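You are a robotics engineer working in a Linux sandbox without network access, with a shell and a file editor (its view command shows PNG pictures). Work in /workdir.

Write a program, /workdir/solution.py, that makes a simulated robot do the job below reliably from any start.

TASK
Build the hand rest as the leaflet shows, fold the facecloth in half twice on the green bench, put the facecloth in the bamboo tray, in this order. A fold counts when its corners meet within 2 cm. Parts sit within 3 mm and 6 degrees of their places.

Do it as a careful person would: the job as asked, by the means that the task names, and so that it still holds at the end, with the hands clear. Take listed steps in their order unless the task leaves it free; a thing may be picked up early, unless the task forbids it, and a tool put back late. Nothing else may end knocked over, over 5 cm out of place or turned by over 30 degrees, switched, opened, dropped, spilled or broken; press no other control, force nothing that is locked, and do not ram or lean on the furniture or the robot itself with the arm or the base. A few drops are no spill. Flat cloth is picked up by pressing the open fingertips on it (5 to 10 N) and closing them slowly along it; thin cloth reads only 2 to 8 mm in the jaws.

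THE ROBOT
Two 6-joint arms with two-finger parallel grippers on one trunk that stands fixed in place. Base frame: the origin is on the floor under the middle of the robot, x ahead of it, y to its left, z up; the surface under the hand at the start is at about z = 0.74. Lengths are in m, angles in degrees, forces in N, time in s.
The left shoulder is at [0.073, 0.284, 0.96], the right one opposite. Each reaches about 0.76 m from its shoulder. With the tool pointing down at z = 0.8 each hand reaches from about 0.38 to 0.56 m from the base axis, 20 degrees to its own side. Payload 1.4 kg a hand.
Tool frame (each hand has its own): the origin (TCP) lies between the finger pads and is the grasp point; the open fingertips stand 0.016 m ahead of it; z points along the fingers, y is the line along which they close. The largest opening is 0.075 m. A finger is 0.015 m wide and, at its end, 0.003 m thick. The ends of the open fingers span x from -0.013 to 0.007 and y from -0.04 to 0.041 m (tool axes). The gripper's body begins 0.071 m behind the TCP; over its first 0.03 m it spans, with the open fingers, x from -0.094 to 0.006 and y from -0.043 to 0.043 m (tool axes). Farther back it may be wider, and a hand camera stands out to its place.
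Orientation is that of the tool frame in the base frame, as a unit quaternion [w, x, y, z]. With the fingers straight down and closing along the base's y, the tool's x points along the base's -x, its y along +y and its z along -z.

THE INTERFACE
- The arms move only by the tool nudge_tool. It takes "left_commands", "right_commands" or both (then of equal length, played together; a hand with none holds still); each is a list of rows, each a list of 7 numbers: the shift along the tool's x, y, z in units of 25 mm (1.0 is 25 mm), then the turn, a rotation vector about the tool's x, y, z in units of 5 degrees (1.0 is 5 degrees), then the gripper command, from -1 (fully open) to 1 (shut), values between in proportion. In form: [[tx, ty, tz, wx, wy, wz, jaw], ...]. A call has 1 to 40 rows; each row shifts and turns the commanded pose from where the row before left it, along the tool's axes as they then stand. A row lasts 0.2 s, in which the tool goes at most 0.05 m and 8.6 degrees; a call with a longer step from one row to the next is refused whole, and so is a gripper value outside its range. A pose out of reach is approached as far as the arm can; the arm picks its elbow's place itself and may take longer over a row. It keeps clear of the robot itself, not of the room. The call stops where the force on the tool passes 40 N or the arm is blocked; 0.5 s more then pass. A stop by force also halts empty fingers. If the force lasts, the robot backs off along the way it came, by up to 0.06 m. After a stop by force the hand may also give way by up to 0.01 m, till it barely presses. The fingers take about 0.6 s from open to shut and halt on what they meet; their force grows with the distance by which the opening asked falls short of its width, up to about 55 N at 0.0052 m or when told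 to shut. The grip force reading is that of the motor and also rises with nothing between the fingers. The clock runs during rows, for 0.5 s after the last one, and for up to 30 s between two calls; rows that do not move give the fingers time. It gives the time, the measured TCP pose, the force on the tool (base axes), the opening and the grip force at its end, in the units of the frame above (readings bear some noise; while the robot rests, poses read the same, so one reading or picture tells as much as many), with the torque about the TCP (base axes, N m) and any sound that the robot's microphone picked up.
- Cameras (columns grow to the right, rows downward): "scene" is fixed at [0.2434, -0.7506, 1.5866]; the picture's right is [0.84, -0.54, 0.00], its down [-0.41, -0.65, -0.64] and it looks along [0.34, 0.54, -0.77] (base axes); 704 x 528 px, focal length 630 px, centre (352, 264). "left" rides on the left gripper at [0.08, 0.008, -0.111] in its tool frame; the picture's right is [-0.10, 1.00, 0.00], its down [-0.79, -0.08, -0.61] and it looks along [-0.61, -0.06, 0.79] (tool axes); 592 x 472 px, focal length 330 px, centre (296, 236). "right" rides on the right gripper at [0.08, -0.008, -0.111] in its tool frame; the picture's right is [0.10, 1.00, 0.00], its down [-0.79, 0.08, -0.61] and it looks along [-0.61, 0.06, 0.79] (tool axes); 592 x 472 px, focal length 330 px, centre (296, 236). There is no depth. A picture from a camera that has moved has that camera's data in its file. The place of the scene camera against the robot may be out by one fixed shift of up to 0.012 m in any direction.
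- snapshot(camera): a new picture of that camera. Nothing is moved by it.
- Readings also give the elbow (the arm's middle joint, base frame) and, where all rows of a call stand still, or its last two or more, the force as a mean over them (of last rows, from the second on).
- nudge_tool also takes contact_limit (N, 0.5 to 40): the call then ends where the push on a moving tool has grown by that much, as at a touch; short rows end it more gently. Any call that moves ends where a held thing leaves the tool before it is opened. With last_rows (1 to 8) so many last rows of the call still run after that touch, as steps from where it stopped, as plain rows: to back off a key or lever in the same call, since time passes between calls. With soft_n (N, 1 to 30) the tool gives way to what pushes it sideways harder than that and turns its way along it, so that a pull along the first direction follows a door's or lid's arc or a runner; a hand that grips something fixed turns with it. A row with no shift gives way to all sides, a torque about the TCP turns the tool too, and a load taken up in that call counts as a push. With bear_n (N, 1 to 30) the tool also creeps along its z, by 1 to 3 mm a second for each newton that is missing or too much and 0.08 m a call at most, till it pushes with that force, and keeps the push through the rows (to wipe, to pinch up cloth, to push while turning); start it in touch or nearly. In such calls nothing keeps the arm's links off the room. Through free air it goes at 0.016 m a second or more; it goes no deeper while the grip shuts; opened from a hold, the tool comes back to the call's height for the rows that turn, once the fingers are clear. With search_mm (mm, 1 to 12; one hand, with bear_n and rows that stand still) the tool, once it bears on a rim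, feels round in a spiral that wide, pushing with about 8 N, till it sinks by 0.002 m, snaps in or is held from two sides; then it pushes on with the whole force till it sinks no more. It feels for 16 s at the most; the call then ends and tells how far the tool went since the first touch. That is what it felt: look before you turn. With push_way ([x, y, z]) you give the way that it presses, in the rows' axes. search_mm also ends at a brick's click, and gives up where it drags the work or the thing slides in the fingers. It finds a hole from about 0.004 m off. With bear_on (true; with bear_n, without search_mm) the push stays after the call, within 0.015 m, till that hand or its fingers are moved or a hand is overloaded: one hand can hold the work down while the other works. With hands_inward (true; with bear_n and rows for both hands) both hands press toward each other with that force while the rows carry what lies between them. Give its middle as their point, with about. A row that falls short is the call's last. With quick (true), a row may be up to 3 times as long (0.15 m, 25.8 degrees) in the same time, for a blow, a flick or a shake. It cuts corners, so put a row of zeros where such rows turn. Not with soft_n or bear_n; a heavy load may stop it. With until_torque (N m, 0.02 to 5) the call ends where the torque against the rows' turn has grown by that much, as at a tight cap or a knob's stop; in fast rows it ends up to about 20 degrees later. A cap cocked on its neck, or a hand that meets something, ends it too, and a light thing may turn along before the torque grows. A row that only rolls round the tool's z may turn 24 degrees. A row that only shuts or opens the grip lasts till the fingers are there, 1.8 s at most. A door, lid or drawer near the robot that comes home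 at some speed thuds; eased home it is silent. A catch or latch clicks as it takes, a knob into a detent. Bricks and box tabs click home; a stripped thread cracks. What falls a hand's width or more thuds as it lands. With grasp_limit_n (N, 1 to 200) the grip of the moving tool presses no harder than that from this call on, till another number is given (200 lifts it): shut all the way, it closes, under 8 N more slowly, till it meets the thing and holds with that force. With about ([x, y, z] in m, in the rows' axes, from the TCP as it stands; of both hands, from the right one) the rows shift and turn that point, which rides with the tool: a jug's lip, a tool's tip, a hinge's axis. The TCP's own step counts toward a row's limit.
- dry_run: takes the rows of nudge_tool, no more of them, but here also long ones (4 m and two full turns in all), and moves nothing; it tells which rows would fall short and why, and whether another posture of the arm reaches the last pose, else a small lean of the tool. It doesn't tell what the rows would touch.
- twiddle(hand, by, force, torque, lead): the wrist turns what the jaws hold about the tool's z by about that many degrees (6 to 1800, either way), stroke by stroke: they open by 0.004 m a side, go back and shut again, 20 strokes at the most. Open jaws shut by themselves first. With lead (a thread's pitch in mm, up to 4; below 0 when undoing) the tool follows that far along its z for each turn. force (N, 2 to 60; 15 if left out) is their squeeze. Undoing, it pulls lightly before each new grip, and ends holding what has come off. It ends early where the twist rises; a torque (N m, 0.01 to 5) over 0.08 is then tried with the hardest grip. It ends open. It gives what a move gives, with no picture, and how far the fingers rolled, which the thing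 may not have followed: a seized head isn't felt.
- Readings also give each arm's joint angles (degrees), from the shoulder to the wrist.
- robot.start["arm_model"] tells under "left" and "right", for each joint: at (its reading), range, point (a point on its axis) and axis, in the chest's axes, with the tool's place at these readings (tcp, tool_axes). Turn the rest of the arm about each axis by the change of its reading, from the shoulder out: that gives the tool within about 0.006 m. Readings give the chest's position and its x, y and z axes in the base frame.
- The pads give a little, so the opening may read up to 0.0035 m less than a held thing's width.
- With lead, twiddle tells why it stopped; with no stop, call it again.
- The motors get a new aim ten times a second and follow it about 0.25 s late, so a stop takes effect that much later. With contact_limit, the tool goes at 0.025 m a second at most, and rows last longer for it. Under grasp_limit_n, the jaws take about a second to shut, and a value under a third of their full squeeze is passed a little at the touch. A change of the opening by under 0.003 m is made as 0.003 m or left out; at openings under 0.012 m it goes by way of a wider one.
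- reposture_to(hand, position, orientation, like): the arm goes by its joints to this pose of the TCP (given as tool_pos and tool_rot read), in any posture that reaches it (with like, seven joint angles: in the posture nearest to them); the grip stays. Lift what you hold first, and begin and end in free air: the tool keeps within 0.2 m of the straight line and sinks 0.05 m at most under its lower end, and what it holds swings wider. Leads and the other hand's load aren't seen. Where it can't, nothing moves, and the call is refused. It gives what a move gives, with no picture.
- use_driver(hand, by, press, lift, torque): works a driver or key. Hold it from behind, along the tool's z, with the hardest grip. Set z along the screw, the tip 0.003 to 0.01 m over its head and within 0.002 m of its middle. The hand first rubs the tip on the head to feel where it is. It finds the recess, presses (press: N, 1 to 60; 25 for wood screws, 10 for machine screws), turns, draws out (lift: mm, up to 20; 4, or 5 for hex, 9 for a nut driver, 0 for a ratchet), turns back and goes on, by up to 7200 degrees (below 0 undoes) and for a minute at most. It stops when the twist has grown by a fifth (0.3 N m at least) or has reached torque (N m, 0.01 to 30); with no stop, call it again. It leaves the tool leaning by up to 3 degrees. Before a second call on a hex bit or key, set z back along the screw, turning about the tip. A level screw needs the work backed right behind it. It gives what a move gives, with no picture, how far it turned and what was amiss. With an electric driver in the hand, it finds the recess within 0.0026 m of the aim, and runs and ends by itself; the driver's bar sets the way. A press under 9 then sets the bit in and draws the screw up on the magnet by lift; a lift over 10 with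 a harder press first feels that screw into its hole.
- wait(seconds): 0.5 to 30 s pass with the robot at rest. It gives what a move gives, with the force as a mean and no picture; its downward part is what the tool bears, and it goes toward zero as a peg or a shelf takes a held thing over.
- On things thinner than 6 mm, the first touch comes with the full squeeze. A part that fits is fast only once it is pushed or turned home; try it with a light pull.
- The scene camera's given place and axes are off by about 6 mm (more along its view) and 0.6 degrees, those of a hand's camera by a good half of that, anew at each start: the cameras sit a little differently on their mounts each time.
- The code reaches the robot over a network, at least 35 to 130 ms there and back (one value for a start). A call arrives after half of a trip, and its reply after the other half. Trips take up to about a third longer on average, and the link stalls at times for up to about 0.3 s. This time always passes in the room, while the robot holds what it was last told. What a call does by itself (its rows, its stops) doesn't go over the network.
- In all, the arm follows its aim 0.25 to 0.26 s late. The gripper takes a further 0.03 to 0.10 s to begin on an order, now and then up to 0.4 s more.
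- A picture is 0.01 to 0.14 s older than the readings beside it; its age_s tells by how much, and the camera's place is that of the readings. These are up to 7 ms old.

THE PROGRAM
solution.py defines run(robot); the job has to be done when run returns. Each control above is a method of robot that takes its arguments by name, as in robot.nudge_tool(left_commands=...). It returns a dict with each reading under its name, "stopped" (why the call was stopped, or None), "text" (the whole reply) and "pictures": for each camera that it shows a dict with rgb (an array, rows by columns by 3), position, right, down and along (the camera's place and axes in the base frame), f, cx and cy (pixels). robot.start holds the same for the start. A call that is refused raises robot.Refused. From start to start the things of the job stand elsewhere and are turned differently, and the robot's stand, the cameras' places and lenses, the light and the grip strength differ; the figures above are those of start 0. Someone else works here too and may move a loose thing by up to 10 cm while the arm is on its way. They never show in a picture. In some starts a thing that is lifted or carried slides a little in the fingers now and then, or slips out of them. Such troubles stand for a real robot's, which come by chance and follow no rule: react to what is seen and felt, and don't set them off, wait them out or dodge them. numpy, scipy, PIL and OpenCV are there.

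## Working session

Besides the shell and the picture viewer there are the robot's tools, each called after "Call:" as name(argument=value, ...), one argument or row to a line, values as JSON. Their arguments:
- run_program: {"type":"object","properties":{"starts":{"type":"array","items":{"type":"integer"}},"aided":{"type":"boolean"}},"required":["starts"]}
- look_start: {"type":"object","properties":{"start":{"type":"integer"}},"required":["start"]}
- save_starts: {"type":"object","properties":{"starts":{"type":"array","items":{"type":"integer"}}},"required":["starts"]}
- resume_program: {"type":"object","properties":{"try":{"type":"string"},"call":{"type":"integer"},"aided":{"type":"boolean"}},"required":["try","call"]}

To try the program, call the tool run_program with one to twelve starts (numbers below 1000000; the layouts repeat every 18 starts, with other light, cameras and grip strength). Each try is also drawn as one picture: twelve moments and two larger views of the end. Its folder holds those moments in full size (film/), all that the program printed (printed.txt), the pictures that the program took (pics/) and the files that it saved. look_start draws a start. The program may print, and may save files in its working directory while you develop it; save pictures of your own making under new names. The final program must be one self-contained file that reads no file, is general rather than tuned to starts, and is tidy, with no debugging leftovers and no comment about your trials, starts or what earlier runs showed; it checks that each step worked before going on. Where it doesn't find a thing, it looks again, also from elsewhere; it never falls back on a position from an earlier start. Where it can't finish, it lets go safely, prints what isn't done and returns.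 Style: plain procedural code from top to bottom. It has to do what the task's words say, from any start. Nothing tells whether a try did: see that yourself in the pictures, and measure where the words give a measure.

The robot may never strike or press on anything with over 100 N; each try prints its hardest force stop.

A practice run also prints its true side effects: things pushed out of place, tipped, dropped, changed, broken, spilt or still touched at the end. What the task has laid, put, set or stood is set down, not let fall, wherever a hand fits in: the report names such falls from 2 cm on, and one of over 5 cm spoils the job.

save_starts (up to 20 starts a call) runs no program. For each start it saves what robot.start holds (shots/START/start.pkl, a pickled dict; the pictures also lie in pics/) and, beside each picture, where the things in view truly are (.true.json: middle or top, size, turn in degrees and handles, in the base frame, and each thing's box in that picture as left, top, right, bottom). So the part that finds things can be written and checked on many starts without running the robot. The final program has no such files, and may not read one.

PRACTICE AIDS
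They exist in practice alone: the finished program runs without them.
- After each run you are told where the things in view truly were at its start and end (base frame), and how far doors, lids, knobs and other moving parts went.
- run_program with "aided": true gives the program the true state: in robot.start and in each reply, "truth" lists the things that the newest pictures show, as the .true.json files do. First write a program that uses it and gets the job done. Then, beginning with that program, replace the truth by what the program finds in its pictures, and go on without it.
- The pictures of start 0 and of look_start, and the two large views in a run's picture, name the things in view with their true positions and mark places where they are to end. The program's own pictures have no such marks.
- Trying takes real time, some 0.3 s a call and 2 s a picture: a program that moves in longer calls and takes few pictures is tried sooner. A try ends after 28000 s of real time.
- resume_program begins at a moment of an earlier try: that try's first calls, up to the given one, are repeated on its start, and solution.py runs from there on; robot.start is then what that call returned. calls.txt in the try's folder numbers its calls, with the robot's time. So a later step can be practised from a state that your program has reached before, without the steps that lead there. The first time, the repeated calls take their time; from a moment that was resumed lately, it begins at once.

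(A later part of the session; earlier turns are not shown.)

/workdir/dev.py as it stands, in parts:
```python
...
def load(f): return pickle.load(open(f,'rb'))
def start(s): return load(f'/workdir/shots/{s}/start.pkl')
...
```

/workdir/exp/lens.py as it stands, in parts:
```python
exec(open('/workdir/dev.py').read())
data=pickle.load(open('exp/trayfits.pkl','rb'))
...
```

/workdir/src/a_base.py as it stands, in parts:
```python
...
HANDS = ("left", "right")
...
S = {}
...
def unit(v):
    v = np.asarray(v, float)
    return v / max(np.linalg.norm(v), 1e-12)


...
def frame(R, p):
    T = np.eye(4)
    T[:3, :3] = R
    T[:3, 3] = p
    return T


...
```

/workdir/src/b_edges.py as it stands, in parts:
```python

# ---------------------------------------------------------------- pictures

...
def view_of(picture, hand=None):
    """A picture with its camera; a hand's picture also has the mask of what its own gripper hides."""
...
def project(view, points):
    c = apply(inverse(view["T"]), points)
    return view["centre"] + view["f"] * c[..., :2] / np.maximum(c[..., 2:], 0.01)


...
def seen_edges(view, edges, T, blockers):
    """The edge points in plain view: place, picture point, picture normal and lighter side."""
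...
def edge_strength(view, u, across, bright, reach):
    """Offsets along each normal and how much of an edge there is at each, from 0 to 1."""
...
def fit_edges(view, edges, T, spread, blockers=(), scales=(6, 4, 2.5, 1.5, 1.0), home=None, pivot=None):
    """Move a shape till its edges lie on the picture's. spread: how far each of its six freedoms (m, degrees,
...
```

View /workdir/pics/a.png

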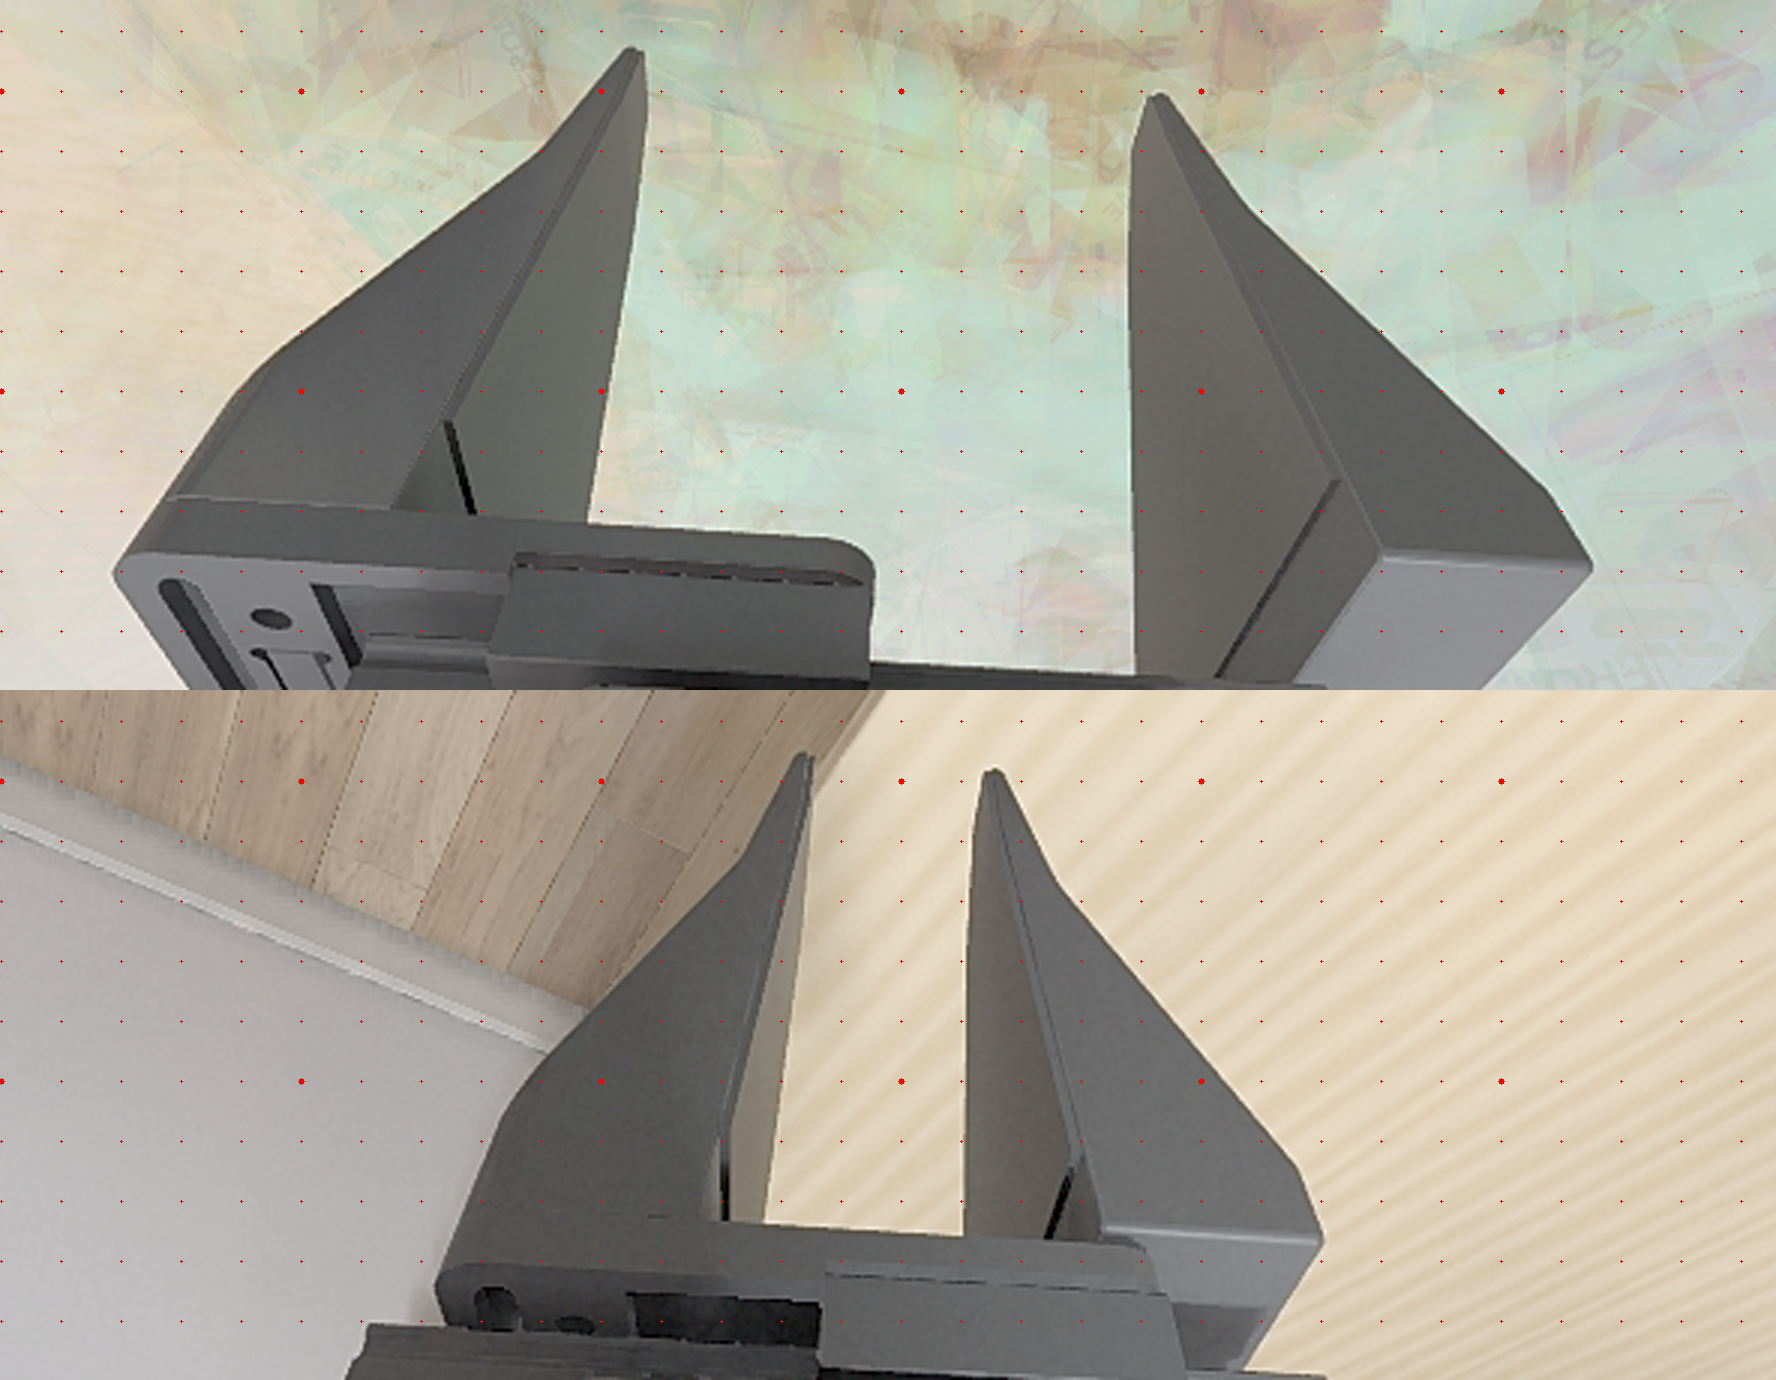

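```bash
cd /workdir; cat > exp/finger.py <<'EOF'
exec(open('/workdir/dev.py').read())
def small(x): return frame(Rotation.from_rotvec(x[3:]).as_matrix(),x[:3])
views=[]
for s in range(18):
    st=start(s); S['now']=st
    for h in HANDS:
        v=view_of(st['pictures'][h],h); v['key']=(s,h); views.append(v)
for f in sorted(glob.glob('runs/006_start*/snap*jaws*pkl')):
    r=load(f); S['now']=r['now']; v=view_of(r['pic'],r['cam']); v['key']=(int(f.split('start')[1].split('/')[0]),r['cam'])
    if v['opening']>0.01: views.append(v)
M={h:frame(Rotation.from_matrix(np.mean([v['mount'][:3,:3] for v in views if v['hand']==h],0)).as_matrix(),np.mean([v['mount'][:3,3] for v in views if v['hand']==h],0)) for h in HANDS}
print(M)
for v in views: v['T']=M[v['hand']]
v0=[v for v in views if v['key']==(10,'right')][0]
def tri(a,b):
    r=least_squares(lambda p:np.r_[project(v0,p+[0,.0375,0])-a,project(v0,p+[0,.0125,0])-b],[0,0,0.]); return r.x
def ony(a):
    r=least_squares(lambda p:project(v0,np.array([p[0],.0375,p[1]]))-a,[0,0.]); return np.array([r.x[0],0,r.x[1]])
pts=[tri(*p) for p in [((388.5,202.5),(333,197.5)),((415.7,239),(352.3,234.7)),((515.7,333.7),(432,329)),((530.3,359),(440.7,353.7)),((383,202),(328,197)),((377.3,219.7),(324.3,214.7))]]
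print(np.array(pts)); print(ony((383,202)),ony((377.3,219.7)),ony((376,256)),ony((378,350)))
V=np.array([pts[0],pts[1],pts[1]*0.35+0.65*pts[2],ony((383,202)),ony((377.3,219.7)),ony((376,256)),ony((377.5,330))])
V[3:,1]=0; V[0,1]=0.003
SEG=[(0,1,8),(1,2,14),(3,4,4),(4,5,6),(5,6,10),(0,3,2)]
def model(V,w):
    P=[];Tn=[];N=[]
    for side in (1,-1):
        for k,(a,b,n) in enumerate(SEG):
            for s in (np.arange(n)+0.5)/n:
                P.append((V[a]*(1-s)+V[b]*s+[0,w/2,0])*[1,side,1]); Tn.append(unit(V[b]-V[a])*[1,side,1]); N.append([0,side,0] if k<2 else [0,-side,0] if k<5 else [1,0,1])
    n=len(P); return dict(p=np.array(P),t=np.array(Tn),n=np.array(N,float),facing=np.zeros(n),bright=np.ones(n))
keys=sorted(set(v['key'] for v in views)); X={k:np.zeros(6) for k in keys}
for it in range(4):
    obs=[]
    for v in views:
        v['T']=M[v['hand']]@small(X[v['key']]); E=model(V,v['opening'])
        r=fit_edges(v,E,np.eye(4),[.004,.004,.004,.4,.4,.4],scales=(8,5,3,2,1.5) if it<3 else (2,1.5))
        P,u,a,b=seen_edges(v,E,r['T'],[]); o,st=edge_strength(v,u,a,b,6); w=st*np.exp(-o**2/(30 if it==0 else 6)); w=w*(w>0.5*w.max(1,keepdims=True))
        assert len(u)==len(E['p'])
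        obs.append((u+a*((w*o).sum(1)/(w.sum(1)+1e-9))[:,None],a,w.max(1)*(r['share']>0.3))); v['sh']=r['share']
    V0=V.copy()
    from scipy.sparse import lil_matrix
    def res(x):
        W=x[:21].reshape(7,3); out=[]; ms={w:model(W,w)['p'] for w in set(v['opening'] for v in views)}
        for v,(m,a,w) in zip(views,obs):
            i=21+6*keys.index(v['key']); vv=dict(v,T=M[v['hand']]@small(x[i:i+6]))
            out.append(((project(vv,ms[v['opening']])-m)*a).sum(1)*w)
        return np.concatenate(out+[(x[21:].reshape(-1,6)/[.003,.003,.004,.006,.006,.006]).ravel(),(W-V0).ravel()/0.01,W[3:,1]/0.0003])
    r=least_squares(res,np.r_[V.ravel(),np.concatenate([X[k] for k in keys])],loss='soft_l1',max_nfev=8,x_scale=0.003)
    V=r.x[:21].reshape(7,3); X={k:r.x[21+6*i:27+6*i] for i,k in enumerate(keys)}
    print(np.round([v['sh'] for v in views],2)); print(r.cost,V)
A=np.array([X[k] for k in keys]); print(A.mean(0),A.std(0))
for k in keys:
    if k[0] in (1,5,8,10,13,16): print(k,(X[k][:3]*1000).round(1),np.degrees(X[k][3:]).round(1))
EOF
time python3 exp/finger.py | tail -48
```

```text
 0.85 0.9  0.85 0.88 0.81 0.89 0.82 0.89 0.86 0.88 0.83 0.89 0.84 0.88 0.84 0.88 0.83 0.91 0.81 0.89 0.84]
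1179.6243374689475 [[ 0.0059  0.0027  0.0136]
 [ 0.0059  0.0073 -0.012 ]
 [ 0.0062  0.0177 -0.038 ]
 [ 0.0066  0.0001  0.0122]
 [-0.0033  0.0001  0.0137]
 [-0.0157  0.0002  0.0022]
 [-0.0341  0.0007 -0.0241]]
[0.99 0.97 0.99 0.99 0.99 0.98 0.97 0.99 0.99 0.98 0.99 0.99 0.97 0.98 0.96 0.99 0.99 0.97 0.99 0.96 0.99 0.98 0.99 0.99 0.98 0.99 0.99 0.96 0.93 0.99 0.96 0.97 0.97 0.96 0.97 0.92 0.99 0.98 0.99
 0.97 0.96 0.98 0.97 0.96 0.96 0.96 0.98 0.98 0.98 0.95 0.96 0.99 0.98 0.99 0.99 0.98 0.99 0.98 0.98 0.98]
225.43573148070334 [[ 0.0057  0.0028  0.0142]
 [ 0.006   0.0075 -0.0128]
 [ 0.0061  0.0176 -0.0374]
 [ 0.0056  0.0004  0.0141]
 [-0.0046  0.0004  0.015 ]
 [-0.0161  0.0002  0.0016]
 [-0.0369  0.0015 -0.0219]]
[0.99 0.97 0.99 0.99 0.99 0.96 0.98 0.98 0.99 0.98 0.99 0.98 0.97 0.96 0.97 0.99 0.98 0.97 0.99 0.95 0.98 0.98 0.99 0.99 0.98 0.99 0.99 0.95 0.95 0.99 0.97 0.98 0.97 0.96 0.97 0.91 0.99 0.99 0.99
 0.98 0.96 0.99 0.97 0.96 0.96 0.96 0.97 0.98 0.98 0.98 0.96 0.99 0.98 0.99 0.99 0.97 0.99 0.99 0.98 0.98]
154.8752933669037 [[ 0.0054  0.0028  0.0145]
 [ 0.0059  0.0075 -0.0131]
 [ 0.0061  0.0197 -0.0429]
 [ 0.0051  0.0005  0.0146]
 [-0.0051  0.0004  0.015 ]
 [-0.0172  0.0002  0.0008]
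 [-0.0263  0.0008 -0.0093]]
[0.99 0.97 0.98 0.99 0.99 0.96 0.98 0.98 0.99 0.98 0.99 0.98 0.97 0.97 0.97 0.99 0.98 0.96 0.99 0.96 0.99 0.98 0.99 0.99 0.96 0.99 0.99 0.95 0.95 0.98 0.97 0.98 0.95 0.95 0.97 0.94 0.99 0.99 0.99
 0.98 0.97 0.98 0.96 0.94 0.95 0.94 0.98 0.99 0.98 0.98 0.97 0.99 0.98 0.99 0.99 0.97 0.99 0.99 0.99 0.97]
158.5730507513733 [[ 0.0054  0.0028  0.0145]
 [ 0.0058  0.0075 -0.0131]
 [ 0.006   0.0185 -0.0397]
 [ 0.0051  0.0005  0.0146]
 [-0.0052  0.0004  0.0148]
 [-0.0172  0.0002  0.0006]
 [-0.0174  0.0002  0.0005]]
[-0.     -0.     -0.0001  0.      0.0002 -0.0002] [0.0019 0.0019 0.0033 0.0031 0.0029 0.0029]
(1, 'left') [-0.   1.4 -1.1] [-0.1 -0.2 -0.1]
(1, 'right') [-1.8  2.5 -1.5] [-0.1  0.   0.1]
(5, 'left') [ 1.2 -2.1  2.1] [-0.1  0.3  0.2]
(5, 'right') [-0.7  1.2 -1.6] [-0.1 -0.2  0.2]
(8, 'left') [ 0.3 -1.2  0.3] [-0.2  0.4  0.2]
(8, 'right') [ 1.4 -1.   6.9] [0.2 0.1 0.1]
(10, 'left') [-1.7 -1.1  2.5] [ 0.2 -0.2  0. ]
(10, 'right') [-0.1  1.8 -2.2] [ 0.1 -0.4 -0.2]
(13, 'left') [-0.6 -3.8  1. ] [ 0.3  0.2 -0. ]
(13, 'right') [-0.3 -0.4  2.6] [0.1 0.  0. ]
(16, 'left') [-0.4 -2.7  2.1] [ 0.2  0.2 -0.3]
(16, 'right') [-1.8  1.6 -6.7] [-0.2 -0.   0.1]
real	1m11.822s
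user	1m17.516s
sys	0m0.464s
```

```bash
cd /workdir && ls -la . src exp && cat build.sh && cat src/a_base.py
```

```text
.:
total 64
drwxr-xr-x  8 agent agent  4096 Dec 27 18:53 .
drwxr-xr-x 22 root  root   4096 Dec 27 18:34 ..
-rwxr-xr-x  1 agent agent   223 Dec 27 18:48 build.sh
-rw-r--r--  1 agent agent  1997 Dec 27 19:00 dev.py
drwxr-xr-x  2 agent agent  4096 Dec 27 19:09 exp
drwxr-xr-x  2 agent agent  4096 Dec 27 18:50 pics
drwxr-xr-x 16 agent agent  4096 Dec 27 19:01 runs
drwxr-xr-x 20 agent agent  4096 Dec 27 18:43 shots
-rw-r--r--  1 agent agent   570 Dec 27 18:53 snaps.py
-rw-r--r--  1 agent agent 19956 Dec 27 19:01 solution.py
drwxr-xr-x  2 agent agent  4096 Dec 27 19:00 src
drwxr-xr-x  3 agent agent  4096 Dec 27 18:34 start0

exp:
total 300
drwxr-xr-x 2 agent agent   4096 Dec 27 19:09 .
drwxr-xr-x 8 agent agent   4096 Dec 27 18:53 ..
-rw-r--r-- 1 agent agent   2259 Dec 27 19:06 calib.py
-rw-r--r-- 1 agent agent   2491 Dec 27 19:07 calib2.py
-rw-r--r-- 1 agent agent   1963 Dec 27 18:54 common.py
-rw-r--r-- 1 agent agent   2342 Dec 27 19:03 dims.py
-rw-r--r-- 1 agent agent   1895 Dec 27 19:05 dims2.py
-rw-r--r-- 1 agent agent    965 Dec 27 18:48 e1.py
-rw-r--r-- 1 agent agent   1453 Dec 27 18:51 e2.py
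-rw-r--r-- 1 agent agent   1726 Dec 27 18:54 e3.py
-rw-r--r-- 1 agent agent   1731 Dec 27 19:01 e4.py
-rw-r--r-- 1 agent agent   3471 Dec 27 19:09 finger.py
-rw-r--r-- 1 agent agent   1335 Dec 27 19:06 lens.py
-rw-r--r-- 1 agent agent 250652 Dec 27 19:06 trayfits.pkl

src:
total 36
drwxr-xr-x 2 agent agent 4096 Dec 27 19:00 .
drwxr-xr-x 8 agent agent 4096 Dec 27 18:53 ..
-rw-r--r-- 1 agent agent 7688 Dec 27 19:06 a_base.py
-rw-r--r-- 1 agent agent 8615 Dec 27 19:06 b_edges.py
-rw-r--r-- 1 agent agent  756 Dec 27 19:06 c_things.py
-rw-r--r-- 1 agent agent 2140 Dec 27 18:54 z_dev.py
#!/bin/bash
# usage: build.sh exp/file.py  -> solution.py = library + dev helpers + experiment
cd /workdir
cat src/[a-y]_*.py src/z_dev.py "$1" > solution.py && python3 -c "import ast;ast.parse(open('solution.py').read())"
import cv2
import numpy as np
from scipy import ndimage
from scipy.optimize import least_squares
from scipy.spatial.transform import Rotation

UP = np.array([0.0, 0.0, 1.0])
HANDS = ("left", "right")
MAX_OPENING = 0.075
TIP = 0.016
S = {}


# ---------------------------------------------------------------- geometry

def unit(v):
    v = np.asarray(v, float)
    return v / max(np.linalg.norm(v), 1e-12)


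def wrap(angle, period=360.0):
    return (angle + period / 2) % period - period / 2


def way(heading):
    return np.array([np.cos(np.radians(heading)), np.sin(np.radians(heading)), 0.0])


def heading_of(v):
    return float(np.degrees(np.arctan2(v[1], v[0])))


def turn(axis, degrees):
    return Rotation.from_rotvec(unit(axis) * np.radians(degrees)).as_matrix()


def rotvec(R):
    return Rotation.from_matrix(R).as_rotvec()


def frame(R, p):
    T = np.eye(4)
    T[:3, :3] = R
    T[:3, 3] = p
    return T


def inverse(T):
    return frame(T[:3, :3].T, -T[:3, :3].T @ T[:3, 3])


def apply(T, points):
    return np.asarray(points, float) @ T[:3, :3].T + T[:3, 3]


def shifted(T, v):
    return frame(T[:3, :3], T[:3, 3] + v)


def blend(A, B, s):
    R = A[:3, :3] @ Rotation.from_rotvec(s * rotvec(A[:3, :3].T @ B[:3, :3])).as_matrix()
    return frame(R, (1 - s) * A[:3, 3] + s * B[:3, 3])


def down_pose(p, heading, pitch=0.0, roll=0.0):
    """Fingers down, camera looking along heading; pitch swings the tips that way, roll to its left."""
    ahead, left = way(heading), way(heading + 90)
    R = np.column_stack([-ahead, left, -UP])
    return frame(turn(ahead, roll) @ turn(left, -pitch) @ R, p)


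# ---------------------------------------------------------------- arm model

def read_arm_model(start):
    chest = frame(np.array(start["chest axes"]).T, start["chest position"])
    S["arm"] = {}
    for hand in HANDS:
        model = start["arm_model"][hand]
        P, A, at = apply(chest, model["point"]), np.array(model["axis"]), model["at"]
        wrist = P[5] + A[5] * np.dot(P[6] - P[5], A[5])
        upper, fore = P[3] - P[1], P[4] - P[3]
        bend = np.degrees(np.arccos(np.dot(unit(upper), unit(fore))))
        S["arm"][hand] = dict(
            base=np.array([P[0][0], P[0][1], P[1][2]]), offset=np.linalg.norm((P[1] - P[0])[:2]),
            links=[np.linalg.norm(v) for v in (upper, fore, wrist - P[4])],
            wrist=np.array(model["tool_axes"]) @ (wrist - apply(chest, model["tcp"])),
            kink=at[3] - bend, range=np.array(model["range"])[[0, 1, 3, 4, 5, 6]], sign=A[0][2])


def joints(hand, T):
    """Joint angles for a tool pose and the length by which the arm could still stretch."""
    arm = S["arm"][hand]
    l1, l2, l3 = arm["links"]
    z = T[:3, 2]
    w = apply(T, arm["wrist"]) - arm["base"]
    azimuth = heading_of(w)
    out, side = way(azimuth), way(azimuth + 90)
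    slope = np.arctan2(z @ out, z[2]) % (2 * np.pi)
    r = w @ out - arm["offset"] - l3 * np.sin(slope)
    h = w[2] - l3 * np.cos(slope)
    d = np.hypot(r, h)
    bend = np.arccos(np.clip((d * d - l1 * l1 - l2 * l2) / (2 * l1 * l2), -1, 1))
    q2 = np.degrees(np.arctan2(r, h) - np.arctan2(l2 * np.sin(bend), l1 + l2 * np.cos(bend)))
    q3 = np.degrees(bend) + arm["kink"]
    q5 = 90 - np.degrees(np.arcsin(np.clip(z @ side, -1, 1))) * arm["sign"]
    y0 = unit(side - z * (z @ side))
    q6 = np.degrees(np.arctan2(np.cross(y0, T[:3, 1]) @ z, y0 @ T[:3, 1])) * arm["sign"]
    return np.array([azimuth * arm["sign"], q2, q3, np.degrees(slope) - q2 - q3, q5, q6]), l1 + l2 - d


def joint_axes(hand, T):
    """A point on each joint's axis and its direction, with the tool at T."""
    arm = S["arm"][hand]
    l1, l2, l3 = arm["links"]
    q = joints(hand, T)[0]
    out, side = way(q[0] * arm["sign"]), way(q[0] * arm["sign"] + 90)
    link = lambda angle: np.sin(np.radians(angle)) * out + np.cos(np.radians(angle)) * UP
    shoulder, wrist = arm["base"] + arm["offset"] * out, apply(T, arm["wrist"])
    last = link(q[1] + q[2] + q[3])
    points = [arm["base"], shoulder, shoulder + l1 * link(q[1]), wrist - l3 * last, wrist, wrist]
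    return np.array(points), np.array([UP, side, side, side, np.cross(side, last), T[:3, 2]])


def jacobian(hand, T):
    """Shift of the TCP and turn of the tool (base axes) for a turn of each joint."""
    points, axes = joint_axes(hand, T)
    return np.vstack([np.cross(axes, T[:3, 3] - points).T, axes.T])


def slack(hand, T):
    """Degrees left to the nearest joint stop; a nearly straight arm counts as a stop."""
    q, stretch = joints(hand, T)
    limits = S["arm"][hand]["range"]
    return min((q - limits[:, 0]).min(), (limits[:, 1] - q).min(), 1000 * (stretch - 0.008))


# ---------------------------------------------------------------- moving

def take(reply):
    S["now"] = reply
    return reply


def pose(hand):
    w, x, y, z = S["now"][hand + "_tool_rot"]
    return frame(Rotation.from_quat([x, y, z, w]).as_matrix(), S["now"][hand + "_tool_pos"])


def opening(hand):
    return S["now"][hand + "_opening"]


def jaw_value(width):
    return float(np.clip(1 - 2 * width / MAX_OPENING, -1, 1))


def row(A, B, width):
    D = inverse(A) @ B
    return [*map(float, D[:3, 3] / 0.025), *map(float, np.degrees(rotvec(D[:3, :3])) / 5), jaw_value(width)]


def play(paths, widths=None, **options):
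    """Run each hand through its list of commanded poses, one a row."""
    rows = {}
    for hand, path in paths.items():
        asked = np.broadcast_to((widths or {}).get(hand, S["jaw"][hand]), len(path))
        rows[hand] = [row(A, B, w) for A, B, w in zip([S["aim"][hand]] + list(path), path, asked)]
        S["jaw"][hand] = float(asked[-1])
    count = len(next(iter(rows.values())))
    for i in range(0, count, 40):
        reply = take(S["robot"].nudge_tool(**{h + "_commands": r[i:i + 40] for h, r in rows.items()}, **options))
        if reply["stopped"]:
            break
    for hand, path in paths.items():
        S["aim"][hand] = pose(hand) if reply["stopped"] or options.get("bear_n") else path[-1]
    return reply


def route(start, goals, speed, spin=30.0, count=None):
    """Poses along straight legs through the goals, eased at both ends."""
    knots = [start] + list(goals)
    times = [max(np.linalg.norm(B[:3, 3] - A[:3, 3]) / speed,
                 np.degrees(np.linalg.norm(rotvec(A[:3, :3].T @ B[:3, :3]))) / spin, 1e-6)
             for A, B in zip(knots, knots[1:])]
    ends = np.concatenate([[0], np.cumsum(times)])
    n = count or int(np.ceil(ends[-1] / 0.2)) + 2
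    steps = np.minimum(np.minimum(np.arange(n) + 1, n - np.arange(n)), 2.0) ** 1.3
    path = []
    for t in np.cumsum(steps) / steps.sum() * ends[-1]:
        k = min(np.searchsorted(ends, t, side="right") - 1, len(times) - 1)
        path.append(blend(knots[k], knots[k + 1], min((t - ends[k]) / times[k], 1.0)))
    return path


def move(hand, *goals, speed=0.18, width=None, **options):
    path = route(S["aim"][hand], goals, speed)
    return play({hand: path}, None if width is None else {hand: width}, **options)


def move_both(goals, speed=0.18, widths=None, **options):
    count = max(len(route(S["aim"][h], g, speed)) for h, g in goals.items())
    return play({h: route(S["aim"][h], g, speed, count=count) for h, g in goals.items()}, widths, **options)


def set_jaws(hand, width, rows=1, **options):
    widths = np.linspace(S["jaw"][hand], width, rows + 1)[1:]
    return play({hand: [S["aim"][hand]] * rows}, {hand: widths}, **options)


def begin(robot):
    S.clear()
    S["robot"] = robot
    take(robot.start)
    read_arm_model(robot.start)
    S["aim"] = {hand: pose(hand) for hand in HANDS}
    S["jaw"] = {hand: MAX_OPENING for hand in HANDS}
```

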